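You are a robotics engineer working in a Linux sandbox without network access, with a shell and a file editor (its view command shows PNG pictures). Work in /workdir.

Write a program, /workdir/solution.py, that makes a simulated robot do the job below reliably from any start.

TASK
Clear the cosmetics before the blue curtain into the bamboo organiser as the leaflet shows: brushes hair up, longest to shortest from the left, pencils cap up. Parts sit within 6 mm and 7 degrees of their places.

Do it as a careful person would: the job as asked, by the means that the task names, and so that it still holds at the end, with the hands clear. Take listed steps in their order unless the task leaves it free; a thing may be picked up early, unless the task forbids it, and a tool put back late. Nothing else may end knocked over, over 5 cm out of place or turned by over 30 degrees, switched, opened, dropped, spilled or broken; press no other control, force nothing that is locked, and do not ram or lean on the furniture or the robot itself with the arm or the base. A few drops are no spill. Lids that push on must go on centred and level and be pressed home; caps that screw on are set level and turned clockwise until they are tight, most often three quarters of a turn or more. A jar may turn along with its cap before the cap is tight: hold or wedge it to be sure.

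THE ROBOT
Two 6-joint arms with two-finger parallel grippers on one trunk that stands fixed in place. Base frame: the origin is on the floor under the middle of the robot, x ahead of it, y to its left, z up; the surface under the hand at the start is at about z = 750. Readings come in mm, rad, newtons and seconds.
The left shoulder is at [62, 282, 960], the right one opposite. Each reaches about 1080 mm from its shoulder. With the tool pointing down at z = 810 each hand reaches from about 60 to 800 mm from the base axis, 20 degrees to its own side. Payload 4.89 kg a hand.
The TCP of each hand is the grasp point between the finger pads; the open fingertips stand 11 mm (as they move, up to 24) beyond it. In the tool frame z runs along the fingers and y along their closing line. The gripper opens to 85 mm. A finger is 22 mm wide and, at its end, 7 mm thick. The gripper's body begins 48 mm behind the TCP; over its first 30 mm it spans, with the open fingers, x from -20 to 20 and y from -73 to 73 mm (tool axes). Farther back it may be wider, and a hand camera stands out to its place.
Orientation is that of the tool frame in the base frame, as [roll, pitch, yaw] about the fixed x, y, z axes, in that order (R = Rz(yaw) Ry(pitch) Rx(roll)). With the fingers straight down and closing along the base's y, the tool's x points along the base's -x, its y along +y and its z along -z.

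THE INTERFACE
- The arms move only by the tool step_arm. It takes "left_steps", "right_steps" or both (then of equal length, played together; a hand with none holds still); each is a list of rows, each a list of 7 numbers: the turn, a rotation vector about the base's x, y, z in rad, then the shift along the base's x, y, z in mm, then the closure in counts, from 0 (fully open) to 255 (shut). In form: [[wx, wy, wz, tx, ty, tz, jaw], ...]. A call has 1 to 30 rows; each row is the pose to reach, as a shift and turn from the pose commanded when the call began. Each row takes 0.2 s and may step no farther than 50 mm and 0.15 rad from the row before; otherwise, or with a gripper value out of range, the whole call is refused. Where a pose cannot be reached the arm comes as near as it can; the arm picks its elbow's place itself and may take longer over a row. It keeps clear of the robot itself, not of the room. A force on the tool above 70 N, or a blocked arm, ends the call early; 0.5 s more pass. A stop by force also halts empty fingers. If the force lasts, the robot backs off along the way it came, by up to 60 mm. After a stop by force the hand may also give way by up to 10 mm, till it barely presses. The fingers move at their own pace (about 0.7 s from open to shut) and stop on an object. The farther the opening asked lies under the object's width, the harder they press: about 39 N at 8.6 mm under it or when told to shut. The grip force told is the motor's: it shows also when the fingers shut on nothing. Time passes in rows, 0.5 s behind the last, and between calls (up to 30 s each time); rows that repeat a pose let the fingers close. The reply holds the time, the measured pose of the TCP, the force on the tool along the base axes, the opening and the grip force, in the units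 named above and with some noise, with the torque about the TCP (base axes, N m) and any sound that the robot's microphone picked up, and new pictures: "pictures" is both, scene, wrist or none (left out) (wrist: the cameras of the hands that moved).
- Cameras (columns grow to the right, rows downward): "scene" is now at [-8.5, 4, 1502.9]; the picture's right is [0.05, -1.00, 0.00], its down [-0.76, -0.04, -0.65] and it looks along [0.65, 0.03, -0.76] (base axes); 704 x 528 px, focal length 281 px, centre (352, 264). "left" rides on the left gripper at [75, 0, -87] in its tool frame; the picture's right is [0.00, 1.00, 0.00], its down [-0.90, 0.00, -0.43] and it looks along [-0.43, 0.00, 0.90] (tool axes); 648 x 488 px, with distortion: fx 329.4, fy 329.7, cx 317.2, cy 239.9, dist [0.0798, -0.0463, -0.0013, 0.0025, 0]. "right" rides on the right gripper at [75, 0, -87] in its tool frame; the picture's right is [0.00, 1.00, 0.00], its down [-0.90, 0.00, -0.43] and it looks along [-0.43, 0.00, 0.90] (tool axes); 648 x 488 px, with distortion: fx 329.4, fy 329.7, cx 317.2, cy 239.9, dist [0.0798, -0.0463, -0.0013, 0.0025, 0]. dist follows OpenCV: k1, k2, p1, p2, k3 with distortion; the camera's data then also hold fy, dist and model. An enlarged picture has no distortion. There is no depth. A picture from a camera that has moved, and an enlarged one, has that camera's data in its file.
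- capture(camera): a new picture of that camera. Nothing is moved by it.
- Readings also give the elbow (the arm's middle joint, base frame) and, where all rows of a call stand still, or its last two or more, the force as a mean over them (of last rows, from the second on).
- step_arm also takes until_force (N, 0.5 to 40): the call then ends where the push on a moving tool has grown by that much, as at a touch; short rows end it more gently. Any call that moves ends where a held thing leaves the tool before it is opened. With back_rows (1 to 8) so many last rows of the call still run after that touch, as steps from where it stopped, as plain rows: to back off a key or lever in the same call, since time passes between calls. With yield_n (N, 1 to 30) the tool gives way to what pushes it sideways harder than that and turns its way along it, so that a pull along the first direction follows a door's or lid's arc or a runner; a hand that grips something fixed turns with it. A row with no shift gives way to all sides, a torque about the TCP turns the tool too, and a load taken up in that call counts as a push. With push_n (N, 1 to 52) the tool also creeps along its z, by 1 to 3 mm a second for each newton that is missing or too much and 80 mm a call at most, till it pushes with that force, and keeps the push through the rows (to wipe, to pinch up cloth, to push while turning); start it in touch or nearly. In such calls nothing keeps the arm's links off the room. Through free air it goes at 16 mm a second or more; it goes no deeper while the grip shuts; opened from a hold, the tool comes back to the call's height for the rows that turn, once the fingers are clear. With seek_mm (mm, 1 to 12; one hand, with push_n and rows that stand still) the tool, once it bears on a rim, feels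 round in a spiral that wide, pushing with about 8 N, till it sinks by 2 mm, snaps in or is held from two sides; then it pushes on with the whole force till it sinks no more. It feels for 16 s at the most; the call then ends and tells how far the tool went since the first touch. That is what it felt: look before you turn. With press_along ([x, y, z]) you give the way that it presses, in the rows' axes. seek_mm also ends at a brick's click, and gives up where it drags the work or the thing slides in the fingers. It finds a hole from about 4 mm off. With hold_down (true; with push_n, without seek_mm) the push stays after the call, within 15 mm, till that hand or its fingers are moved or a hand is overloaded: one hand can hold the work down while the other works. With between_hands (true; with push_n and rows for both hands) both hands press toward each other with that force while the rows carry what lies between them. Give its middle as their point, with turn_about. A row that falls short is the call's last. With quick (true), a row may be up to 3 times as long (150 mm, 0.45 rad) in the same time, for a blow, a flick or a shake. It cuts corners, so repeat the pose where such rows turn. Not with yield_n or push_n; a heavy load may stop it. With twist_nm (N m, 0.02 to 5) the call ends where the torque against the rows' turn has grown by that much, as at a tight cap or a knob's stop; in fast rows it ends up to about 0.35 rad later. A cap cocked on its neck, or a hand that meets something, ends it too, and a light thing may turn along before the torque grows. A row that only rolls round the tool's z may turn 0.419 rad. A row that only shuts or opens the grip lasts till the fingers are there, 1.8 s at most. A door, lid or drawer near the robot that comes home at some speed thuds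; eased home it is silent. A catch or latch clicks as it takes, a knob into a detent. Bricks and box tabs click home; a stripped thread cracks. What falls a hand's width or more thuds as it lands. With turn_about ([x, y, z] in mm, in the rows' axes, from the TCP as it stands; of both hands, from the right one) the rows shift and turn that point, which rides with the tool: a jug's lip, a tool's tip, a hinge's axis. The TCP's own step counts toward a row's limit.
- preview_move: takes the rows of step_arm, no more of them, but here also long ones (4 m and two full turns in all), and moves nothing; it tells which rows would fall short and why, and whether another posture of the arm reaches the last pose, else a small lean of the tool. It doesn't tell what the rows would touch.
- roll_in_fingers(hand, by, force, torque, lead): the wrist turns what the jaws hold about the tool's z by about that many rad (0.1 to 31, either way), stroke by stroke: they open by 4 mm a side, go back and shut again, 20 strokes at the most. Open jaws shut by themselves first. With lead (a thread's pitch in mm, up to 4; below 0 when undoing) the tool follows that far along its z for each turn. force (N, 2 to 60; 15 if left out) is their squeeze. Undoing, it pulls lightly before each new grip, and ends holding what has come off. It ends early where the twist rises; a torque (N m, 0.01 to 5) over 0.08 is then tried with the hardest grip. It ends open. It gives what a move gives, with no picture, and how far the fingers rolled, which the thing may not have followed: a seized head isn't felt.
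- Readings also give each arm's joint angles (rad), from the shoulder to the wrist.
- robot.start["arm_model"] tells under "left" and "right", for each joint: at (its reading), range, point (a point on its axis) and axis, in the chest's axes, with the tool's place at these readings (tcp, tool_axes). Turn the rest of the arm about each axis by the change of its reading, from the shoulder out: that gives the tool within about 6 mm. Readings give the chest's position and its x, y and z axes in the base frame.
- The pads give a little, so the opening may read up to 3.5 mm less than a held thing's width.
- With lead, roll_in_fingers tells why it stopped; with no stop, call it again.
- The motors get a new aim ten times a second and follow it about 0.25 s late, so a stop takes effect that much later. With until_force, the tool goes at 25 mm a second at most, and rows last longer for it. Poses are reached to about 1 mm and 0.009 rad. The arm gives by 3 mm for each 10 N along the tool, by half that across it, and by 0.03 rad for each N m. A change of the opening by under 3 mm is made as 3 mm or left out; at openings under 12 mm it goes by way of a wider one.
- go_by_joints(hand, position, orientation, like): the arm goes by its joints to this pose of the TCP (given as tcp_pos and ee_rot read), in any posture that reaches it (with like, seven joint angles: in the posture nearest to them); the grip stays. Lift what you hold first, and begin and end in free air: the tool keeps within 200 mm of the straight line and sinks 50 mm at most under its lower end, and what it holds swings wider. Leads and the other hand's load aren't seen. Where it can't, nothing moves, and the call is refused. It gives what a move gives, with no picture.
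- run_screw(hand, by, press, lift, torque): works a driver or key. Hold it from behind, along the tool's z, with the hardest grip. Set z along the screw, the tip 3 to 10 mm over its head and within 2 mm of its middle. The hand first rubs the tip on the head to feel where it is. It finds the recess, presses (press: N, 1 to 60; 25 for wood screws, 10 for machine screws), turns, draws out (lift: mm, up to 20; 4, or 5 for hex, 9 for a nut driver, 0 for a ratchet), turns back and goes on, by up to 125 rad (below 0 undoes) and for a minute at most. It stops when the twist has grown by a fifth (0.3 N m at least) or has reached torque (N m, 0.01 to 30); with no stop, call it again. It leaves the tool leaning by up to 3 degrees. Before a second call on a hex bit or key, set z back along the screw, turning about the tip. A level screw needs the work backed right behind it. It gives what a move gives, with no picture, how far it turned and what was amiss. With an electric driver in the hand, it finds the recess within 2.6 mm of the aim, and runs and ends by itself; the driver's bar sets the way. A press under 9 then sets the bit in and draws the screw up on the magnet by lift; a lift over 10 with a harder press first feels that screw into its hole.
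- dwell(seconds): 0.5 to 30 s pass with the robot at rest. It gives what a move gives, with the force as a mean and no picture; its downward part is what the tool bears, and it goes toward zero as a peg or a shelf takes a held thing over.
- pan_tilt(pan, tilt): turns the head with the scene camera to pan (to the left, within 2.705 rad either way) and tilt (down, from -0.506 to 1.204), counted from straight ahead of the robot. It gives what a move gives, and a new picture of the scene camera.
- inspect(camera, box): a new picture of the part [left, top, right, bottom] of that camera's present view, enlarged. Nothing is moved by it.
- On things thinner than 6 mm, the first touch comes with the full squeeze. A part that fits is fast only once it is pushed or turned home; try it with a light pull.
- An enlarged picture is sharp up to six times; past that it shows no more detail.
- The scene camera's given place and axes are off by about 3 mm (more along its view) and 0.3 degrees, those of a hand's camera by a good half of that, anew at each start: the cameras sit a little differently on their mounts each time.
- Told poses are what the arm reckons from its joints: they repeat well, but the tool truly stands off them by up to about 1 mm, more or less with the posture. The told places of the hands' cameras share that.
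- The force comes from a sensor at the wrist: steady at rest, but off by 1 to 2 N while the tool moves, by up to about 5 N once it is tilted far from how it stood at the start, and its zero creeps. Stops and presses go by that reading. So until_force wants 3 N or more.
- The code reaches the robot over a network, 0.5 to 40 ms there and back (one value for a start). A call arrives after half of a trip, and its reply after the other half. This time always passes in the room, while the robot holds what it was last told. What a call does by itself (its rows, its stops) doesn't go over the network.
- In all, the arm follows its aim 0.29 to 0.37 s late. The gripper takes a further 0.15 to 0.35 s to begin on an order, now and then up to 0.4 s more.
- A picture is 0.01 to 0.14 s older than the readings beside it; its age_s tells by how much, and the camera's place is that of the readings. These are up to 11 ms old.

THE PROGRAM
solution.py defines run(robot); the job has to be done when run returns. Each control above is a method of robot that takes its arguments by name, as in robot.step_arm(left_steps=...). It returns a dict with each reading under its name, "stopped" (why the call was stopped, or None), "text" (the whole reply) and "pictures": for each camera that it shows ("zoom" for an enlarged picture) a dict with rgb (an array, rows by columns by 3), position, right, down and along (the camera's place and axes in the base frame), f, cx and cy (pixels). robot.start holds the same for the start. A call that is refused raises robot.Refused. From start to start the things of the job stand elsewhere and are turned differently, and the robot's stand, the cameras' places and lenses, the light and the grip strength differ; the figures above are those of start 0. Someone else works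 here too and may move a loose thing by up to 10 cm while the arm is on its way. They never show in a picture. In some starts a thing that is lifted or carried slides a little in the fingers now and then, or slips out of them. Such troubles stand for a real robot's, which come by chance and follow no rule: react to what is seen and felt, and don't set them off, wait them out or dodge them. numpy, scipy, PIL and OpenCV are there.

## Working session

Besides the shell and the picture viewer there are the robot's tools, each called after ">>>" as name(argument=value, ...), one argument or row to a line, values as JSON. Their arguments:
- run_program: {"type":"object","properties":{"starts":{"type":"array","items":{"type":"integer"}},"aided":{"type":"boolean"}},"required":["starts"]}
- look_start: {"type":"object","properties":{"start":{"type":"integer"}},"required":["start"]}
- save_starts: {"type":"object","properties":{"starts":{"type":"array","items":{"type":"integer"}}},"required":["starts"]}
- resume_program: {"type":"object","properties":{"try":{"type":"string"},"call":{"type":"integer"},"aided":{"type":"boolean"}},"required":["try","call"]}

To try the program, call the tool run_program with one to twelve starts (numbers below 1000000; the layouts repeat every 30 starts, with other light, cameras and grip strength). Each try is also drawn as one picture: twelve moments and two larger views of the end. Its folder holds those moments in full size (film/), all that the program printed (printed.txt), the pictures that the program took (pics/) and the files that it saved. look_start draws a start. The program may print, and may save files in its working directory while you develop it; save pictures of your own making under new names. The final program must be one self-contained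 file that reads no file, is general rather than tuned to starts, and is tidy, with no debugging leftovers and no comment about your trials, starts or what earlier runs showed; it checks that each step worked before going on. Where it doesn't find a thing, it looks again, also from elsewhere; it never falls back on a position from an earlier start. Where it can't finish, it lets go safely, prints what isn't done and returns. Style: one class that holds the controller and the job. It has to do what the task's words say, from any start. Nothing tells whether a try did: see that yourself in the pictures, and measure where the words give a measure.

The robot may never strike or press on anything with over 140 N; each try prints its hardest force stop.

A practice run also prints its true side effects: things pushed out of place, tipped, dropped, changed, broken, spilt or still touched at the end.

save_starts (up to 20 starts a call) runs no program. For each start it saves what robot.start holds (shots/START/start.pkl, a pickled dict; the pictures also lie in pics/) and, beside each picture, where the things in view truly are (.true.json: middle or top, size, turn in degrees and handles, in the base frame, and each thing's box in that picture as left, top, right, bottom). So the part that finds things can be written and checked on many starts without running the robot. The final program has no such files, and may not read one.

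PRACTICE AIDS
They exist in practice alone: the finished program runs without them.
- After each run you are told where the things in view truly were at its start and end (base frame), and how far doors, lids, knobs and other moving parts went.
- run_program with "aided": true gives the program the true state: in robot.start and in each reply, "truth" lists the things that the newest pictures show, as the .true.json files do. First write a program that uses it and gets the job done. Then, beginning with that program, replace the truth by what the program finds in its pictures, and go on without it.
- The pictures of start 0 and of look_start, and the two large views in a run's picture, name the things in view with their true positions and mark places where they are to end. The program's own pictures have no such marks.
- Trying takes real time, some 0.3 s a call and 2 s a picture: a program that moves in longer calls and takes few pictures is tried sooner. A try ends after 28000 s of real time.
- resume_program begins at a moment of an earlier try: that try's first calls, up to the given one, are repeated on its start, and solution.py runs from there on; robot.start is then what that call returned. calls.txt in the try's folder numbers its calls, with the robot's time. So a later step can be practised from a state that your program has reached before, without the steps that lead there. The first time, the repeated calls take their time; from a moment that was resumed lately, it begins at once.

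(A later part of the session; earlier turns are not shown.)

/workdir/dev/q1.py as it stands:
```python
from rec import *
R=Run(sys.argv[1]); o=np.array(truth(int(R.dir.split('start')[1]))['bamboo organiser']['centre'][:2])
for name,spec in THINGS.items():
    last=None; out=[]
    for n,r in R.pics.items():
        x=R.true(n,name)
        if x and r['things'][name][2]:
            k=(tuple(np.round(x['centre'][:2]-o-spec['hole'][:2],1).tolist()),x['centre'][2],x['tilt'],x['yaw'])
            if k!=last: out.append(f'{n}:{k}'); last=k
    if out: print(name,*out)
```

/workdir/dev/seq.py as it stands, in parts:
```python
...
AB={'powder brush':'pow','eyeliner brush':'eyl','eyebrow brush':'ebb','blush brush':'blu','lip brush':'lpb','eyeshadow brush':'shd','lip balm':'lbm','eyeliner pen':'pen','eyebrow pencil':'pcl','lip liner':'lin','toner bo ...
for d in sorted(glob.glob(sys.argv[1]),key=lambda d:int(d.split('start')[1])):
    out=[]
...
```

>>> run_program(
  starts=[62,64,66,67,68,70,71,72,74,75,77,78],
  aided=true,
)

```text
start 62: the program ran to its end; ended at 1197 s after 611 calls; force stops 0; side effects: none; picture: runs/019_start62/film.png
truly, at the start (base frame, mm): bamboo organiser middle [712.0, 265.0, 783.0], turned -90.0 degrees; face cream jar middle [635.0, 5.0, 770.0], turned 2.0 degrees; cleansing balm jar middle [848.0, -243.0, 767.0], turned -90.0 degrees; face powder jar middle [826.0, -316.0, 769.0], turned -100.0 degrees; foundation bottle middle [886.0, -140.0, 777.0], turned 129.0 degrees; toner bottle middle [728.0, -468.0, 827.0], turned -78.0 degrees; lotion pump bottle middle [881.0, -470.0, 822.0], turned 85.0 degrees; lip balm middle [749.0, -65.0, 757.0], turned -174.0 degrees; eyeliner pen middle [655.0, -225.0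, 754.0], turned -56.0 degrees; eyebrow pencil middle [802.0, 63.0, 755.0], turned 64.0 degrees; lip liner middle [721.0, -110.0, 754.0], turned -173.0 degrees; powder brush middle [747.0, -200.0, 757.0], turned 122.0 degrees; eyeliner brush middle [754.0, -17.0, 753.0], turned -37.0 degrees; eyebrow brush middle [799.0, -81.0, 756.0], turned -85.0 degrees; blush brush middle [831.0, -378.0, 757.0], turned 160.0 degrees; lip brush middle [706.0, -362.0, 753.0], turned 141.0 degrees
truly, at the end (base frame, mm): bamboo organiser middle [712.0, 265.0, 783.0], turned -90.0 degrees; face cream jar middle [662.0, 386.0, 776.0], turned 12.0 degrees; cleansing balm jar middle [662.0, 294.0, 773.0], turned -48.0 degrees; face powder jar middle [662.0, 207.0, 775.0], turned 4.0 degrees; foundation bottle middle [661.0, 132.0, 783.0], turned 90.0 degrees; toner bottle middle [763.0, 398.0, 833.0], turned -27.0 degrees; lotion pump bottle middle [762.0, 328.0, 828.0], turned -88.0 degrees; lip balm middle [737.0, 259.0, 792.0], turned 176.0 degrees; eyeliner pen middle [736.0, 210.0, 806.0], turned -179.0 degrees; powder brush middle [795.0, 271.0, 847.0], turned -180.0 degrees; eyeliner brush middle [792.0, 234.0, 842.0], turned -180.0 degrees; eyebrow brush middle [788.0, 206.0, 841.0], turned -140.0 degrees; blush brush middle [788.0, 176.0, 837.0], turned -149.0 degrees; lip brush middle [792.0, 147.0, 831.0], turned -150.0 degrees; eyeshadow brush middle [787.0, 114.0, 821.0], turned -180.0 degrees; face cream jar lid middle [662.0, 386.0, 799.0], turned 12.0 degrees
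All is in the organiser.
t 1197 calls 611 grasp eyeliner brush failed@103; grasp lip brush failed@238; insert cleansing balm jar failed@532

start 64: the program ran to its end; ended at 992 s after 543 calls; force stops 0; side effects: none; picture: runs/019_start64/film.png
truly, at the start (base frame, mm): bamboo organiser middle [612.0, 265.0, 783.0], turned -90.0 degrees; face cream jar middle [745.0, -170.0, 770.0], turned -70.0 degrees; cleansing balm jar middle [748.0, -244.0, 767.0], turned -90.0 degrees; face powder jar middle [726.0, -316.0, 769.0], turned -100.0 degrees; foundation bottle middle [742.0, -118.0, 777.0], turned -84.0 degrees; toner bottle middle [570.0, -468.0, 827.0], turned -139.0 degrees; lotion pump bottle middle [743.0, -480.0, 822.0], turned -71.0 degrees; lip balm middle [549.0, -18.0, 757.0], turned 152.0 degrees; eyeliner pen middle [569.0, -261.0, 754.0], turned -33.0 degrees; eyebrow pencil middle [682.0, 62.0, 755.0], turned 58.0 degrees; lip liner middle [621.0, -110.0, 754.0], turned -173.0 degrees; powder brush middle [643.0, -210.0, 757.0], turned 110.0 degrees; eyeliner brush middle [654.0, -17.0, 753.0], turned -37.0 degrees; eyebrow brush middle [699.0, -81.0, 756.0], turned -85.0 degrees; blush brush middle [731.0, -384.0, 757.0], turned 159.0 degrees; lip brush middle [579.0, -364.0, 753.0], turned 169.0 degrees
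truly, at the end (base frame, mm): bamboo organiser middle [612.0, 265.0, 783.0], turned -90.0 degrees; face cream jar middle [561.0, 386.0, 776.0], turned 0.0 degrees; cleansing balm jar middle [563.0, 294.0, 773.0], turned -36.0 degrees; face powder jar middle [562.0, 208.0, 775.0], turned -141.0 degrees; foundation bottle middle [562.0, 133.0, 783.0], turned -90.0 degrees; toner bottle middle [662.0, 398.0, 833.0], turned -59.0 degrees; lotion pump bottle middle [662.0, 328.0, 828.0], turned -87.0 degrees; lip balm middle [637.0, 260.0, 792.0], turned -179.0 degrees; eyeliner pen middle [638.0, 210.0, 806.0], turned 180.0 degrees; powder brush middle [693.0, 272.0, 847.0], turned 180.0 degrees; eyeliner brush middle [692.0, 242.0, 842.0], turned 180.0 degrees; eyebrow brush middle [689.0, 207.0, 841.0], turned -179.0 degrees; blush brush middle [688.0, 176.0, 837.0], turned -150.0 degrees; lip brush middle [688.0, 142.0, 831.0], turned -150.0 degrees; eyeshadow brush middle [687.0, 113.0, 821.0], turned -162.0 degrees; toner cap middle [662.0, 398.0, 909.0], turned -59.0 degrees
All is in the organiser.
t 992 calls 543 grasp blush brush failed@161; grasp blush brush failed@177

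start 66: the program ran to its end; ended at 957 s after 522 calls; force stops 0; side effects: none; picture: runs/019_start66/film.png
truly, at the start (base frame, mm): bamboo organiser middle [712.0, 415.0, 783.0], turned -90.0 degrees; face cream jar middle [846.0, -20.0, 770.0], turned -70.0 degrees; cleansing balm jar middle [848.0, -94.0, 767.0], turned -90.0 degrees; face powder jar middle [826.0, -166.0, 769.0], turned -100.0 degrees; foundation bottle middle [842.0, 32.0, 777.0], turned -84.0 degrees; toner bottle middle [818.0, -329.0, 827.0], turned 110.0 degrees; lotion pump bottle middle [690.0, -311.0, 822.0], turned 72.0 degrees; lip balm middle [653.0, 169.0, 757.0], turned -159.0 degrees; eyeliner pen middle [659.0, -122.0, 754.0], turned -25.0 degrees; eyebrow pencil middle [851.0, 229.0, 755.0], turned 86.0 degrees; lip liner middle [685.0, 41.0, 754.0], turned 179.0 degrees; powder brush middle [739.0, -75.0, 757.0], turned 113.0 degrees; eyeliner brush middle [754.0, 133.0, 753.0], turned -37.0 degrees; eyebrow brush middle [799.0, 69.0, 756.0], turned -85.0 degrees; blush brush middle [831.0, -229.0, 757.0], turned 160.0 degrees; lip brush middle [761.0, -226.0, 753.0], turned 153.0 degrees
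truly, at the end (base frame, mm): bamboo organiser middle [712.0, 415.0, 783.0], turned -90.0 degrees; face cream jar middle [661.0, 536.0, 776.0], turned -11.0 degrees; cleansing balm jar middle [662.0, 445.0, 773.0], turned 4.0 degrees; face powder jar middle [662.0, 357.0, 775.0], turned -60.0 degrees; foundation bottle middle [661.0, 282.0, 783.0], turned -91.0 degrees; toner bottle middle [763.0, 548.0, 833.0], turned -140.0 degrees; lotion pump bottle middle [762.0, 478.0, 828.0], turned -88.0 degrees; lip balm middle [735.0, 410.0, 792.0], turned -180.0 degrees; eyeliner pen middle [736.0, 360.0, 806.0], turned 180.0 degrees; powder brush middle [795.0, 421.0, 847.0], turned -180.0 degrees; eyeliner brush middle [786.0, 386.0, 842.0], turned 180.0 degrees; eyebrow brush middle [789.0, 356.0, 841.0], turned -160.0 degrees; blush brush middle [787.0, 326.0, 837.0], turned -150.0 degrees; lip brush middle [791.0, 292.0, 831.0], turned -161.0 degrees; eyeshadow brush middle [787.0, 263.0, 821.0], turned -161.0 degrees; face cream jar lid middle [661.0, 536.0, 799.0], turned -11.0 degrees
truly, parts that move: lotion pump slides from 0 (shut) to 9 (open) mm: -0 at the start, -0 to -0 on the way, -0 at the end; pencil drawer slides from 0 (shut) to 190 (open) mm: 68 at the start, 68 to 68 on the way, 68 at the end
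All is in the organiser.
t 957 calls 522 insert lip liner failed@363; lose lip liner@364

start 67: the program ran to its end; ended at 1097 s after 572 calls; force stops 0; side effects: none; picture: runs/019_start67/film.png
truly, at the start (base frame, mm): bamboo organiser middle [612.0, 365.0, 783.0], turned -90.0 degrees; face cream jar middle [771.0, -82.0, 770.0], turned -77.0 degrees; cleansing balm jar middle [763.0, -155.0, 767.0], turned -97.0 degrees; face powder jar middle [523.0, -234.0, 769.0], turned 179.0 degrees; foundation bottle middle [742.0, -17.0, 777.0], turned -84.0 degrees; toner bottle middle [767.0, -438.0, 827.0], turned -97.0 degrees; lotion pump bottle middle [782.0, -344.0, 822.0], turned -91.0 degrees; lip balm middle [649.0, 35.0, 757.0], turned -174.0 degrees; eyeliner pen middle [555.0, -145.0, 754.0], turned -24.0 degrees; eyebrow pencil middle [722.0, 169.0, 755.0], turned 74.0 degrees; lip liner middle [621.0, -10.0, 754.0], turned -173.0 degrees; powder brush middle [648.0, -113.0, 757.0], turned 116.0 degrees; eyeliner brush middle [654.0, 83.0, 753.0], turned -37.0 degrees; eyebrow brush middle [699.0, 19.0, 756.0], turned -85.0 degrees; blush brush middle [698.0, -263.0, 757.0], turned 166.0 degrees; lip brush middle [645.0, -267.0, 753.0], turned 158.0 degrees
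truly, at the end (base frame, mm): bamboo organiser middle [612.0, 365.0, 783.0], turned -90.0 degrees; face cream jar middle [560.0, 487.0, 776.0], turned -117.0 degrees; cleansing balm jar middle [563.0, 395.0, 773.0], turned -133.0 degrees; face powder jar middle [562.0, 308.0, 775.0], turned 139.0 degrees; foundation bottle middle [562.0, 232.0, 783.0], turned -90.0 degrees; toner bottle middle [663.0, 499.0, 833.0], turned -48.0 degrees; lotion pump bottle middle [662.0, 429.0, 828.0], turned -87.0 degrees; lip balm middle [637.0, 359.0, 792.0], turned -178.0 degrees; eyeliner pen middle [638.0, 310.0, 806.0], turned 180.0 degrees; powder brush middle [694.0, 371.0, 847.0], turned -180.0 degrees; eyeliner brush middle [692.0, 335.0, 842.0], turned -180.0 degrees; eyebrow brush middle [688.0, 306.0, 841.0], turned -140.0 degrees; blush brush middle [688.0, 275.0, 837.0], turned -149.0 degrees; lip brush middle [687.0, 243.0, 831.0], turned -149.0 degrees; eyeshadow brush middle [688.0, 213.0, 821.0], turned -169.0 degrees; toner cap middle [663.0, 499.0, 909.0], turned -48.0 degrees
All is in the organiser.
t 1097 calls 572 insert lotion pump bottle failed@416; insert lotion pump bottle failed@442

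start 68: the program ran to its end; ended at 955 s after 526 calls; force stops 0; side effects: none; picture: runs/019_start68/film.png
truly, at the start (base frame, mm): bamboo organiser middle [612.0, 365.0, 783.0], turned -90.0 degrees; face cream jar middle [746.0, -70.0, 770.0], turned -70.0 degrees; cleansing balm jar middle [748.0, -144.0, 767.0], turned -90.0 degrees; face powder jar middle [726.0, -216.0, 769.0], turned -100.0 degrees; foundation bottle middle [742.0, -18.0, 777.0], turned -84.0 degrees; toner bottle middle [566.0, -374.0, 827.0], turned 80.0 degrees; lotion pump bottle middle [759.0, -376.0, 822.0], turned -113.0 degrees; lip balm middle [577.0, 52.0, 757.0], turned -174.0 degrees; eyeliner pen middle [588.0, -130.0, 754.0], turned -19.0 degrees; eyebrow pencil middle [682.0, 162.0, 755.0], turned 58.0 degrees; lip liner middle [621.0, -10.0, 754.0], turned -173.0 degrees; powder brush middle [668.0, -101.0, 757.0], turned 120.0 degrees; eyeliner brush middle [654.0, 83.0, 753.0], turned -37.0 degrees; eyebrow brush middle [699.0, 19.0, 756.0], turned -85.0 degrees; blush brush middle [731.0, -279.0, 757.0], turned 160.0 degrees; lip brush middle [590.0, -279.0, 753.0], turned 179.0 degrees
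truly, at the end (base frame, mm): bamboo organiser middle [612.0, 365.0, 783.0], turned -90.0 degrees; face cream jar middle [562.0, 486.0, 776.0], turned -3.0 degrees; cleansing balm jar middle [563.0, 395.0, 773.0], turned -88.0 degrees; face powder jar middle [562.0, 308.0, 775.0], turned -72.0 degrees; foundation bottle middle [563.0, 233.0, 783.0], turned -91.0 degrees; toner bottle middle [663.0, 497.0, 833.0], turned 130.0 degrees; lotion pump bottle middle [662.0, 428.0, 828.0], turned -89.0 degrees; lip balm middle [638.0, 360.0, 792.0], turned 180.0 degrees; eyeliner pen middle [639.0, 310.0, 806.0], turned -180.0 degrees; powder brush middle [694.0, 370.0, 847.0], turned 180.0 degrees; eyeliner brush middle [693.0, 335.0, 842.0], turned -171.0 degrees; eyebrow brush middle [689.0, 307.0, 841.0], turned -150.0 degrees; blush brush middle [689.0, 276.0, 837.0], turned -150.0 degrees; lip brush middle [691.0, 247.0, 831.0], turned -150.0 degrees; eyeshadow brush middle [687.0, 213.0, 821.0], turned -168.0 degrees; toner cap middle [663.0, 497.0, 909.0], turned 130.0 degrees
truly, parts that move: lotion pump slides from 0 (shut) to 9 (open) mm: -0 at the start, -0 to -0 on the way, -0 at the end; pencil drawer slides from 0 (shut) to 190 (open) mm: 68 at the start, 68 to 68 on the way, 68 at the end
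All is in the organiser.
t 955 calls 526 insert face cream jar failed@394; lose face cream jar@396; insert face powder jar failed@451; lose face powder jar@452; insert foundation bottle failed@496

start 70: the program ran to its end; ended at 1051 s after 552 calls; force stops 0; side effects: none; picture: runs/019_start70/film.png
truly, at the start (base frame, mm): bamboo organiser middle [662.0, 365.0, 783.0], turned -90.0 degrees; face cream jar middle [571.0, -57.0, 770.0], turned 5.0 degrees; cleansing balm jar middle [806.0, -94.0, 767.0], turned -93.0 degrees; face powder jar middle [685.0, -381.0, 769.0], turned -115.0 degrees; foundation bottle middle [808.0, -18.0, 777.0], turned -85.0 degrees; toner bottle middle [834.0, -445.0, 827.0], turned -109.0 degrees; lotion pump bottle middle [838.0, -342.0, 822.0], turned -87.0 degrees; lip balm middle [699.0, 35.0, 757.0], turned -174.0 degrees; eyeliner pen middle [630.0, -163.0, 754.0], turned -36.0 degrees; eyebrow pencil middle [732.0, 162.0, 755.0], turned 58.0 degrees; lip liner middle [671.0, -10.0, 754.0], turned -173.0 degrees; powder brush middle [716.0, -116.0, 757.0], turned 120.0 degrees; eyeliner brush middle [704.0, 83.0, 753.0], turned -37.0 degrees; eyebrow brush middle [749.0, 19.0, 756.0], turned -85.0 degrees; blush brush middle [758.0, -267.0, 757.0], turned 165.0 degrees; lip brush middle [690.0, -263.0, 753.0], turned 151.0 degrees
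truly, at the end (base frame, mm): bamboo organiser middle [662.0, 365.0, 783.0], turned -90.0 degrees; face cream jar middle [611.0, 487.0, 776.0], turned 15.0 degrees; cleansing balm jar middle [612.0, 395.0, 773.0], turned -90.0 degrees; face powder jar middle [611.0, 307.0, 775.0], turned -55.0 degrees; foundation bottle middle [613.0, 232.0, 783.0], turned -90.0 degrees; toner bottle middle [713.0, 498.0, 833.0], turned -58.0 degrees; lotion pump bottle middle [713.0, 428.0, 828.0], turned -88.0 degrees; lip balm middle [687.0, 359.0, 792.0], turned 180.0 degrees; eyeliner pen middle [686.0, 311.0, 806.0], turned 180.0 degrees; powder brush middle [744.0, 371.0, 847.0], turned 180.0 degrees; eyeliner brush middle [735.0, 340.0, 842.0], turned -180.0 degrees; eyebrow brush middle [738.0, 307.0, 841.0], turned 180.0 degrees; blush brush middle [738.0, 276.0, 837.0], turned -150.0 degrees; lip brush middle [737.0, 243.0, 831.0], turned -151.0 degrees; eyeshadow brush middle [738.0, 212.0, 820.0], turned -171.0 degrees; toner cap middle [713.0, 498.0, 909.0], turned -58.0 degrees
All is in the organiser.
t 1051 calls 552 insert lip liner failed@378

start 71: the program ran to its end; ended at 1058 s after 564 calls; force stops 0; side effects: none; picture: runs/019_start71/film.png
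truly, at the start (base frame, mm): bamboo organiser middle [612.0, 315.0, 783.0], turned -90.0 degrees; face cream jar middle [768.0, -124.0, 770.0], turned -79.0 degrees; cleansing balm jar middle [759.0, -197.0, 767.0], turned -99.0 degrees; face powder jar middle [560.0, -452.0, 769.0], turned 148.0 degrees; foundation bottle middle [742.0, -68.0, 777.0], turned -84.0 degrees; toner bottle middle [690.0, -459.0, 827.0], turned 169.0 degrees; lotion pump bottle middle [781.0, -389.0, 822.0], turned -90.0 degrees; lip balm middle [615.0, -14.0, 757.0], turned 179.0 degrees; eyeliner pen middle [571.0, -157.0, 754.0], turned -59.0 degrees; eyebrow pencil middle [682.0, 112.0, 755.0], turned 58.0 degrees; lip liner middle [594.0, -55.0, 754.0], turned 180.0 degrees; powder brush middle [656.0, -154.0, 757.0], turned 119.0 degrees; eyeliner brush middle [654.0, 33.0, 753.0], turned -37.0 degrees; eyebrow brush middle [699.0, -31.0, 756.0], turned -85.0 degrees; blush brush middle [711.0, -309.0, 757.0], turned 158.0 degrees; lip brush middle [594.0, -325.0, 753.0], turned 130.0 degrees
truly, at the end (base frame, mm): bamboo organiser middle [612.0, 315.0, 783.0], turned -90.0 degrees; face cream jar middle [562.0, 437.0, 776.0], turned -68.0 degrees; cleansing balm jar middle [562.0, 345.0, 773.0], turned -61.0 degrees; face powder jar middle [561.0, 257.0, 775.0], turned -131.0 degrees; foundation bottle middle [563.0, 183.0, 783.0], turned -90.0 degrees; toner bottle middle [663.0, 448.0, 833.0], turned -141.0 degrees; lotion pump bottle middle [663.0, 378.0, 828.0], turned -88.0 degrees; lip balm middle [638.0, 310.0, 792.0], turned 180.0 degrees; eyeliner pen middle [640.0, 259.0, 806.0], turned 180.0 degrees; powder brush middle [694.0, 320.0, 847.0], turned 180.0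 degrees; eyeliner brush middle [686.0, 289.0, 842.0], turned -170.0 degrees; eyebrow brush middle [688.0, 257.0, 841.0], turned -170.0 degrees; blush brush middle [688.0, 226.0, 837.0], turned -151.0 degrees; lip brush middle [692.0, 194.0, 831.0], turned -114.0 degrees; eyeshadow brush middle [687.0, 164.0, 821.0], turned -169.0 degrees; toner cap middle [663.0, 448.0, 909.0], turned -141.0 degrees
All is in the organiser.
t 1058 calls 564 grasp lip brush failed@205; grasp eyeshadow brush failed@268

start 72: the program ran to its end; ended at 1864 s after 1099 calls; force stops 0; side effects: none; picture: runs/019_start72/film.png
truly, at the start (base frame, mm): bamboo organiser middle [562.0, 365.0, 783.0], turned -90.0 degrees; face cream jar middle [696.0, -70.0, 770.0], turned -70.0 degrees; cleansing balm jar middle [698.0, -144.0, 767.0], turned -90.0 degrees; face powder jar middle [676.0, -216.0, 769.0], turned -100.0 degrees; foundation bottle middle [692.0, -18.0, 777.0], turned -84.0 degrees; toner bottle middle [540.0, -365.0, 827.0], turned -94.0 degrees; lotion pump bottle middle [721.0, -408.0, 822.0], turned 165.0 degrees; lip balm middle [533.0, 59.0, 757.0], turned -175.0 degrees; eyeliner pen middle [566.0, -171.0, 754.0], turned -14.0 degrees; eyebrow pencil middle [663.0, 163.0, 755.0], turned 69.0 degrees; lip liner middle [548.0, -6.0, 754.0], turned -179.0 degrees; powder brush middle [618.0, -101.0, 757.0], turned 120.0 degrees; eyeliner brush middle [604.0, 83.0, 753.0], turned -37.0 degrees; eyebrow brush middle [649.0, 19.0, 756.0], turned -85.0 degrees; blush brush middle [681.0, -285.0, 757.0], turned 163.0 degrees; lip brush middle [571.0, -266.0, 753.0], turned 150.0 degrees
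truly, at the end (base frame, mm): bamboo organiser middle [562.0, 365.0, 783.0], turned -90.0 degrees; face cream jar middle [513.0, 487.0, 776.0], turned 52.0 degrees; cleansing balm jar middle [513.0, 394.0, 773.0], turned 174.0 degrees; face powder jar middle [513.0, 309.0, 775.0], turned -61.0 degrees; foundation bottle middle [535.0, 42.0, 767.0], turned 90.0 degrees; toner bottle middle [613.0, 497.0, 833.0], turned -38.0 degrees; lotion pump bottle middle [614.0, 427.0, 828.0], turned -89.0 degrees; lip balm middle [589.0, 360.0, 792.0], turned -179.0 degrees; eyeliner pen middle [589.0, 310.0, 806.0], turned -180.0 degrees; powder brush middle [643.0, 371.0, 847.0], turned -180.0 degrees; eyeliner brush middle [635.0, 337.0, 842.0], turned -180.0 degrees; eyebrow brush middle [640.0, 306.0, 841.0], turned -168.0 degrees; blush brush middle [639.0, 276.0, 837.0], turned -140.0 degrees; lip brush middle [640.0, 247.0, 831.0], turned -149.0 degrees; eyeshadow brush middle [641.0, 214.0, 821.0], turned 179.0 degrees; toner cap middle [613.0, 497.0, 909.0], turned -38.0 degrees
truly, parts that move: lotion pump slides from 0 (shut) to 9 (open) mm: -0 at the start, -0 to -0 on the way, -0 at the end; pencil drawer slides from 0 (shut) to 190 (open) mm: 68 at the start, 68 to 68 on the way, 68 at the end
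Not done: foundation bottle
t 1864 calls 1099 grasp eyeliner brush failed@86; insert toner bottle failed@374; insert face cream jar failed@444; lose face cream jar@446; lose foundation bottle@452; lose foundation bottle@470; grasp face cream jar failed@470; lose foundation bottle@494; grasp face cream jar failed@494; grasp cleansing balm jar failed@532; grasp foundation bottle failed@608; grasp foundation bottle failed@625; grasp foundation bottle failed@629; grasp foundation bottle failed@646; grasp foundation bottle failed@663; lose foundation bottle@679; grasp foundation bottle failed@679; grasp foundation bottle failed@716; grasp foundation bottle failed@733; insert foundation bottle failed@756; lose foundation bottle@757; grasp foundation bottle failed@794; grasp foundation bottle failed@811; grasp foundation bottle failed@828; grasp foundation bottle failed@849

start 74: the program ran to its end; ended at 1035 s after 547 calls; force stops 0; side effects: none; picture: runs/019_start74/film.png
truly, at the start (base frame, mm): bamboo organiser middle [612.0, 315.0, 783.0], turned -90.0 degrees; face cream jar middle [745.0, -120.0, 770.0], turned -70.0 degrees; cleansing balm jar middle [748.0, -194.0, 767.0], turned -90.0 degrees; face powder jar middle [726.0, -266.0, 769.0], turned -100.0 degrees; foundation bottle middle [742.0, -68.0, 777.0], turned -84.0 degrees; toner bottle middle [777.0, -412.0, 827.0], turned -102.0 degrees; lotion pump bottle middle [548.0, -447.0, 822.0], turned 10.0 degrees; lip balm middle [565.0, 16.0, 757.0], turned -176.0 degrees; eyeliner pen middle [565.0, -155.0, 754.0], turned -30.0 degrees; eyebrow pencil middle [704.0, 116.0, 755.0], turned 83.0 degrees; lip liner middle [621.0, -60.0, 754.0], turned -173.0 degrees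; powder brush middle [668.0, -151.0, 757.0], turned 120.0 degrees; eyeliner brush middle [654.0, 33.0, 753.0], turned -43.0 degrees; eyebrow brush middle [699.0, -31.0, 756.0], turned -85.0 degrees; blush brush middle [731.0, -329.0, 757.0], turned 160.0 degrees; lip brush middle [637.0, -320.0, 753.0], turned 162.0 degrees
truly, at the end (base frame, mm): bamboo organiser middle [612.0, 315.0, 783.0], turned -90.0 degrees; face cream jar middle [562.0, 437.0, 776.0], turned -10.0 degrees; cleansing balm jar middle [562.0, 346.0, 773.0], turned 3.0 degrees; face powder jar middle [561.0, 257.0, 775.0], turned -40.0 degrees; foundation bottle middle [563.0, 182.0, 783.0], turned -90.0 degrees; toner bottle middle [663.0, 448.0, 833.0], turned -81.0 degrees; lotion pump bottle middle [663.0, 378.0, 828.0], turned -86.0 degrees; lip balm middle [636.0, 310.0, 792.0], turned 180.0 degrees; eyeliner pen middle [637.0, 259.0, 806.0], turned 179.0 degrees; powder brush middle [695.0, 320.0, 847.0], turned -180.0 degrees; eyeliner brush middle [694.0, 288.0, 842.0], turned -171.0 degrees; eyebrow brush middle [687.0, 257.0, 841.0], turned -170.0 degrees; blush brush middle [689.0, 225.0, 837.0], turned -150.0 degrees; lip brush middle [692.0, 195.0, 831.0], turned -60.0 degrees; eyeshadow brush middle [691.0, 164.0, 821.0], turned -170.0 degrees; toner cap middle [663.0, 448.0, 909.0], turned -81.0 degrees
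All is in the organiser.
t 1035 calls 547 grasp lip brush failed@198

start 75: the program ran to its end; ended at 1351 s after 730 calls; force stops 0; side effects: none; picture: runs/019_start75/film.png
truly, at the start (base frame, mm): bamboo organiser middle [563.0, 417.0, 783.0], turned -90.0 degrees; face cream jar middle [710.0, -26.0, 770.0], turned -76.0 degrees; cleansing balm jar middle [705.0, -100.0, 767.0], turned -95.0 degrees; face powder jar middle [559.0, -344.0, 769.0], turned 22.0 degrees; foundation bottle middle [692.0, 32.0, 777.0], turned -84.0 degrees; toner bottle middle [693.0, -309.0, 827.0], turned 177.0 degrees; lotion pump bottle middle [668.0, -392.0, 822.0], turned 1.0 degrees; lip balm middle [599.0, 85.0, 757.0], turned -174.0 degrees; eyeliner pen middle [525.0, -25.0, 754.0], turned -48.0 degrees; eyebrow pencil middle [632.0, 212.0, 755.0], turned 58.0 degrees; lip liner middle [571.0, 40.0, 754.0], turned -173.0 degrees; powder brush middle [618.0, -51.0, 757.0], turned 120.0 degrees; eyeliner brush middle [604.0, 133.0, 753.0], turned -37.0 degrees; eyebrow brush middle [649.0, 69.0, 756.0], turned -85.0 degrees; blush brush middle [618.0, -201.0, 757.0], turned 155.0 degrees; lip brush middle [595.0, -217.0, 753.0], turned 153.0 degrees
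truly, at the end (base frame, mm): bamboo organiser middle [563.0, 417.0, 783.0], turned -90.0 degrees; face cream jar middle [510.0, 538.0, 776.0], turned -5.0 degrees; cleansing balm jar middle [513.0, 446.0, 773.0], turned -130.0 degrees; face powder jar middle [513.0, 360.0, 775.0], turned 63.0 degrees; foundation bottle middle [515.0, 285.0, 783.0], turned -90.0 degrees; toner bottle middle [613.0, 551.0, 833.0], turned -82.0 degrees; lotion pump bottle middle [612.0, 481.0, 828.0], turned -88.0 degrees; lip balm middle [588.0, 412.0, 792.0], turned -180.0 degrees; eyeliner pen middle [588.0, 362.0, 806.0], turned -170.0 degrees; powder brush middle [644.0, 425.0, 847.0], turned -180.0 degrees; eyeliner brush middle [704.0, 305.0, 794.0], turned -53.0 degrees; eyebrow brush middle [639.0, 360.0, 841.0], turned -169.0 degrees; blush brush middle [639.0, 329.0, 837.0], turned -150.0 degrees; lip brush middle [642.0, 391.0, 831.0], turned -180.0 degrees; eyeshadow brush middle [638.0, 267.0, 820.0], turned -180.0 degrees; toner cap middle [613.0, 551.0, 909.0], turned -82.0 degrees
truly, parts that move: lotion pump slides from 0 (shut) to 9 (open) mm: -0 at the start, -0 to -0 on the way, -0 at the end; pencil drawer slides from 0 (shut) to 190 (open) mm: 68 at the start, 68 to 68 on the way, 68 at the end
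Not done: lip brush
t 1351 calls 730 grasp eyeliner brush failed@124; insert lip brush failed@230; insert lip brush failed@247; lose lip brush@278; grasp lotion pump bottle failed@508; insert lotion pump bottle failed@567

start 77: the program ran to its end; ended at 916 s after 501 calls; force stops 0; side effects: none; picture: runs/019_start77/film.png
truly, at the start (base frame, mm): bamboo organiser middle [662.0, 465.0, 783.0], turned -90.0 degrees; face cream jar middle [796.0, 30.0, 770.0], turned -70.0 degrees; cleansing balm jar middle [798.0, -44.0, 767.0], turned -90.0 degrees; face powder jar middle [776.0, -116.0, 769.0], turned -100.0 degrees; foundation bottle middle [792.0, 82.0, 777.0], turned -84.0 degrees; toner bottle middle [699.0, -269.0, 827.0], turned 27.0 degrees; lotion pump bottle middle [821.0, -286.0, 822.0], turned -74.0 degrees; lip balm middle [699.0, 135.0, 757.0], turned -174.0 degrees; eyeliner pen middle [601.0, -20.0, 754.0], turned -38.0 degrees; eyebrow pencil middle [745.0, 264.0, 755.0], turned 63.0 degrees; lip liner middle [671.0, 90.0, 754.0], turned -173.0 degrees; powder brush middle [687.0, -20.0, 757.0], turned 113.0 degrees; eyeliner brush middle [704.0, 183.0, 753.0], turned -37.0 degrees; eyebrow brush middle [749.0, 119.0, 756.0], turned -85.0 degrees; blush brush middle [781.0, -179.0, 757.0], turned 160.0 degrees; lip brush middle [704.0, -174.0, 753.0], turned 161.0 degrees
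truly, at the end (base frame, mm): bamboo organiser middle [662.0, 465.0, 783.0], turned -90.0 degrees; face cream jar middle [612.0, 587.0, 776.0], turned -10.0 degrees; cleansing balm jar middle [613.0, 494.0, 773.0], turned -90.0 degrees; face powder jar middle [612.0, 408.0, 775.0], turned -61.0 degrees; foundation bottle middle [613.0, 332.0, 783.0], turned -90.0 degrees; toner bottle middle [714.0, 598.0, 833.0], turned 77.0 degrees; lotion pump bottle middle [713.0, 528.0, 828.0], turned -86.0 degrees; lip balm middle [687.0, 460.0, 792.0], turned 180.0 degrees; eyeliner pen middle [687.0, 411.0, 806.0], turned 178.0 degrees; powder brush middle [742.0, 462.0, 847.0], turned -180.0 degrees; eyeliner brush middle [743.0, 439.0, 842.0], turned -130.0 degrees; eyebrow brush middle [738.0, 407.0, 841.0], turned -160.0 degrees; blush brush middle [738.0, 375.0, 837.0], turned -150.0 degrees; lip brush middle [742.0, 346.0, 831.0], turned -149.0 degrees; eyeshadow brush middle [738.0, 314.0, 821.0], turned -170.0 degrees; lotion pump middle [715.0, 528.0, 913.0], slid to -0.0 (shut 0.0, open 9.0)
truly, parts that move: lotion pump slides from 0 (shut) to 9 (open) mm: -0 at the start, -0 to -0 on the way, -0 at the end
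All is in the organiser.
t 916 calls 501

start 78: the program ran to its end; ended at 1053 s after 548 calls; force stops 0; side effects: none; picture: runs/019_start78/film.png
truly, at the start (base frame, mm): bamboo organiser middle [562.0, 265.0, 783.0], turned -90.0 degrees; face cream jar middle [472.0, 11.0, 770.0], turned -94.0 degrees; cleansing balm jar middle [698.0, -243.0, 767.0], turned -90.0 degrees; face powder jar middle [676.0, -316.0, 769.0], turned -100.0 degrees; foundation bottle middle [730.0, -161.0, 777.0], turned -81.0 degrees; toner bottle middle [740.0, -490.0, 827.0], turned -29.0 degrees; lotion pump bottle middle [559.0, -480.0, 822.0], turned 101.0 degrees; lip balm middle [599.0, -65.0, 757.0], turned -174.0 degrees; eyeliner pen middle [537.0, -175.0, 754.0], turned -40.0 degrees; eyebrow pencil middle [632.0, 63.0, 755.0], turned 60.0 degrees; lip liner middle [571.0, -110.0, 754.0], turned -173.0 degrees; powder brush middle [618.0, -200.0, 757.0], turned 120.0 degrees; eyeliner brush middle [604.0, -17.0, 753.0], turned -37.0 degrees; eyebrow brush middle [649.0, -81.0, 756.0], turned -85.0 degrees; blush brush middle [687.0, -380.0, 757.0], turned 169.0 degrees; lip brush middle [549.0, -370.0, 753.0], turned 141.0 degrees
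truly, at the end (base frame, mm): bamboo organiser middle [562.0, 265.0, 783.0], turned -90.0 degrees; face cream jar middle [511.0, 386.0, 776.0], turned -84.0 degrees; cleansing balm jar middle [512.0, 296.0, 773.0], turned 3.0 degrees; face powder jar middle [511.0, 208.0, 775.0], turned -20.0 degrees; foundation bottle middle [512.0, 133.0, 783.0], turned -90.0 degrees; toner bottle middle [612.0, 398.0, 833.0], turned 21.0 degrees; lotion pump bottle middle [612.0, 328.0, 828.0], turned -87.0 degrees; lip balm middle [588.0, 260.0, 792.0], turned -180.0 degrees; eyeliner pen middle [588.0, 210.0, 806.0], turned 180.0 degrees; powder brush middle [644.0, 269.0, 847.0], turned 180.0 degrees; eyeliner brush middle [638.0, 242.0, 842.0], turned -170.0 degrees; eyebrow brush middle [638.0, 208.0, 841.0], turned 180.0 degrees; blush brush middle [638.0, 176.0, 837.0], turned -150.0 degrees; lip brush middle [639.0, 142.0, 831.0], turned -159.0 degrees; eyeshadow brush middle [637.0, 113.0, 821.0], turned -170.0 degrees; toner cap middle [612.0, 398.0, 909.0], turned 21.0 degrees
All is in the organiser.
t 1053 calls 548
```

```bash
cd /workdir && sed -i "s/split('start')\[1\]))/split('start')[1])%30)/" dev/q1.py && python3 dev/seq.py 'runs/019_*' | cut -c1-900; for d in runs/019_*; do echo $d $(grep -h 'RELEASE powder brush' $d/log.txt | cut -c12-) $(python3 dev/q1.py $d | grep '^powder brush' | cut -c13-400); done
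```

```text
62 meas surv 63:pow<pow/l 80:pow 99:eyl<eyl/l !G 107:eyl<eyl/l 122:eyl 142:ebb<ebb/l 158:ebb 177:blu<blu/r 194:blu 216:lpb<lpb/r 232:lpb !G 241:lpb 261:shd<shd/l 276:shd 295:lbm<lbm/l 310:lbm 328:pen<pen/l 343:pen 363:pcl<pcl/l 378:pcl 398:lin<lin/l 413:lin 431:ton<ton/r 446:ton 465:lot<lot/r 480:lot 503:crm 520:blm !I 539:blm 556:pwj 574:fnd<fnd/r 589:fnd chec
64 meas surv 61:pow<pow/l 78:pow 97:eyl 117:ebb<ebb/l 132:ebb 151:blu<blu/r !G surv 168:blu<blu/r !G surv 184:blu<pwj/r 198:blu<blu/r 213:blu 234:lpb<lpb/l 249:lpb 267:shd<shd/l 282:shd 301:lbm 320:pen<pen/l 336:pen POP SNAP 356:pcl<pcl/l 371:pcl 391:lin 410:ton 430:lot<lot/r 445:lot 467:crm 485:blm 504:pwj 521:fnd chec
66 meas surv 67:pow<pow/l 84:pow 103:eyl 123:ebb<ebb/l 138:ebb 156:blu<blu/r 173:blu 193:lpb<lpb/l 209:lpb 227:shd<shd/l 243:shd 261:lbm 281:pen<pen/l 297:pen 317:pcl<pcl/l 332:pcl 352:lin SLIP !I LOSE-lin surv 371:lin 389:ton 408:lot<lot/l 423:lot 445:crm 463:blm 482:pwj 500:fnd chec
67 meas surv 61:pow 82:eyl 102:ebb<ebb/l 120:ebb 140:blu<blu/l 156:blu 175:lpb<lpb/l 190:lpb 209:shd<shd/l 224:shd 242:lbm<lbm/l 257:lbm 275:pen 295:pcl<pcl/l 310:pcl 330:lin 349:ton<ton/r 364:ton 383:lot<lot/l 398:lot !I 424:lot !I 450:lot 471:lot 490:crm 513:blm 532:pwj 550:fnd chec
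68 meas surv 61:pow 82:eyl 102:ebb<ebb/l 117:ebb 135:blu<blu/r 151:blu 171:lpb<lpb/l 187:lpb 205:shd<shd/l 220:shd 238:lbm 257:pen 277:pcl<pcl/l 292:pcl 312:lin 331:ton 350:lot<lot/l 365:lot 386:crm SLIP !I LOSE-crm surv 405:crm 423:blm 442:pwj SLIP !I SLIP LOSE-pwj surv 462:pwj 479:fnd !I 505:fnd chec
70 meas surv 61:pow<pow/l 79:pow 98:eyl 118:ebb<ebb/l 133:ebb 152:blu<blu/r 168:blu 188:lpb<lpb/l 203:lpb 221:shd<shd/l 236:shd 254:lbm<lbm/l 269:lbm 287:pen<pen/l 303:pen 323:pcl<pcl/l 339:pcl 359:lin !I 384:lin 403:ton<ton/r 419:ton 438:lot<lot/r 454:lot 476:crm 493:blm 511:pwj 530:fnd chec
71 meas surv 67:pow<pow/l 84:pow 103:eyl 123:ebb<ebb/l 138:ebb 157:blu<blu/r 174:blu 193:lpb<lpb/l !G surv 216:lpb<lpb/l 231:lpb 250:shd<shd/l 265:shd !G 271:shd 289:lbm<lbm/l 304:lbm 322:pen 342:pcl<pcl/r 359:pcl 380:lin 400:ton<ton/r 415:ton 434:lot<lot/r 449:lot 471:crm<crm/r 486:crm 504:blm 523:pwj 542:fnd chec
72 meas surv 61:pow 82:eyl !G 90:eyl 110:ebb<ebb/l 125:ebb 143:blu<blu/r 159:blu 179:lpb<lpb/l 195:lpb 213:shd<shd/l 228:shd 246:lbm<lbm/l 261:lbm 279:pen 299:pcl<pcl/l 314:pcl 334:lin 354:ton !I 382:ton 400:lot<lot/l 415:lot 436:crm SLIP !I LOSE-crm LOSE-fnd surv 467:crm LOSE-fnd !G surv 491:crm LOSE-fnd !G surv 508:crm 528:blm !G 535:blm 553:pwj surv 605:fnd !G 622:fnd !G 625:fnd !G 643:fnd !G 660:fnd !G 677:fnd LOSE-fnd !G surv 713:fnd !G 730:fnd !G 748:fnd SLIP !I LOSE-fnd surv 791:fnd !G 808:fnd !G 825:fnd !G chec 846:fnd !G 863:fnd !G 880:fnd !G 897:fnd !G 914:fnd !G 931:fnd !G 948:fnd !G 965:fnd !G 982:fnd !I 1005:fnd !G 1023:fnd !G LOSE-fnd surv surv LOSE-fnd surv chec
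74 meas surv 61:pow<pow/l 78:pow 96:eyl 116:ebb<ebb/l 131:ebb 150:blu<blu/r 166:blu 187:lpb<lpb/l !G surv 208:lpb<lpb/l 224:lpb 243:shd<shd/l 258:shd 276:lbm 295:pen<pen/l 310:pen 330:pcl<pcl/r 347:pcl 368:lin 391:ton<ton/r 406:ton 429:lot<lot/l 444:lot 470:crm 488:blm 507:pwj 525:fnd chec
75 meas surv 70:pow surv 104:eyl<blu/l 121:eyl<eyl/l !G 127:eyl<eyl/l 142:eyl 162:ebb<ebb/l 178:ebb 198:blu 218:lpb !I 237:lpb !I 254:lpb LOSE-lpb chec surv surv surv surv 329:shd<shd/l 345:shd 363:lbm<lbm/l 378:lbm 396:pen<pen/l 411:pen 431:pcl<pcl/l 446:pcl 466:lin 485:ton 504:lot<lot/l !G 513:lot<lot/l 529:lot 551:lot !I 575:lot 596:crm 614:blm 633:pwj 652:fnd chec surv surv surv surv chec
77 meas surv 63:pow 84:eyl 104:ebb<ebb/l 122:ebb 142:blu<blu/r 158:blu 179:lpb<lpb/l 195:lpb 214:shd<shd/l 229:shd 247:lbm<lbm/l 262:lbm 280:pen<pen/l 295:pen 315:pcl<pcl/l 330:pcl 350:lin 369:ton 388:lot<lot/l 403:lot 424:crm 442:blm 461:pwj 479:fnd chec
78 meas surv 66:pow<pow/l 83:pow 102:eyl<eyl/l 118:eyl 138:ebb<ebb/l 154:ebb 173:blu<blu/r 189:blu 209:lpb<lpb/l 225:lpb 244:shd<shd/l 259:shd 277:lbm<lbm/l 292:lbm 310:pen<pen/l 325:pen 345:pcl<pcl/r 362:pcl 383:lin 402:ton<ton/r 418:ton 437:lot<lot/l 452:lot 473:crm 490:blm 508:pwj 526:fnd chec
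runs/019_start62 RELEASE powder brush foot [ 0.4 -0.2 -2.1] lean [-0.2 -0. ] 99:((5.0, 2.0), 847.0, 4, -180.0) 142:((6.0, 2.0), 847.0, 4, -180.0)
runs/019_start64 RELEASE powder brush foot [-0. -0.5 0.4] lean [-0.2 0.2] 97:((4.0, 3.0), 847.0, 2, 180.0) 117:((4.0, 3.0), 847.0, 3, 180.0)
runs/019_start66 RELEASE powder brush foot [-0.3 -0.3 -7.2] lean [-0.1 -0.2] 103:((6.0, 2.0), 847.0, 4, 180.0) 227:((6.0, 2.0), 847.0, 4, -180.0) 500:((6.0, 2.0), 847.0, 5, -180.0)
runs/019_start67 RELEASE powder brush foot [-0.3 0.2 1.1] lean [-0. -0.] 82:((5.0, 2.0), 847.0, 3, -180.0)
runs/019_start68 RELEASE powder brush foot [-0.1 0.3 -0.5] lean [-0. 0.] 82:((5.0, 1.0), 847.0, 2, -180.0) 257:((5.0, 1.0), 847.0, 3, -180.0) 312:((5.0, 1.0), 847.0, 3, 180.0)
runs/019_start70 RELEASE powder brush foot [ 0. -0.5 0.6] lean [-0. 0.] 98:((5.0, 2.0), 847.0, 3, 180.0)
runs/019_start71 RELEASE powder brush foot [ 0.2 0.1 -0.3] lean [-0.1 -0.1] 103:((5.0, 1.0), 847.0, 3, 180.0)
runs/019_start72 RELEASE powder brush foot [-0.2 0.1 2. ] lean [-0. -0.2] 82:((4.0, 2.0), 847.0, 2, -180.0)
runs/019_start74 RELEASE powder brush foot [-0.2 0.1 -0.1] lean [0.2 0.1] 96:((6.0, 1.0), 847.0, 4, -180.0)
runs/019_start75 RELEASE powder brush foot [ 0.6 -0.6 0.7] lean [-0.3 0.4] 89:((3.0, 4.0), 847.0, 3, -179.0) 218:((3.0, 4.0), 847.0, 3, -180.0) 466:((4.0, 4.0), 847.0, 3, -180.0)
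runs/019_start77 RELEASE powder brush foot [-0.9 1.3 -0.5] lean [ 0.3 -0.4] 84:((2.0, -7.0), 847.0, 6, 180.0) 179:((2.0, -7.0), 847.0, 6, -180.0) 214:((3.0, -7.0), 847.0, 6, -180.0) 280:((3.0, -7.0), 847.0, 7, -180.0)
runs/019_start78 RELEASE powder brush foot [-0.3 0.1 -0.3] lean [-0.1 0.1] 102:((5.0, 0.0), 847.0, 3, -180.0) 310:((5.0, 0.0), 847.0, 3, 180.0)
```

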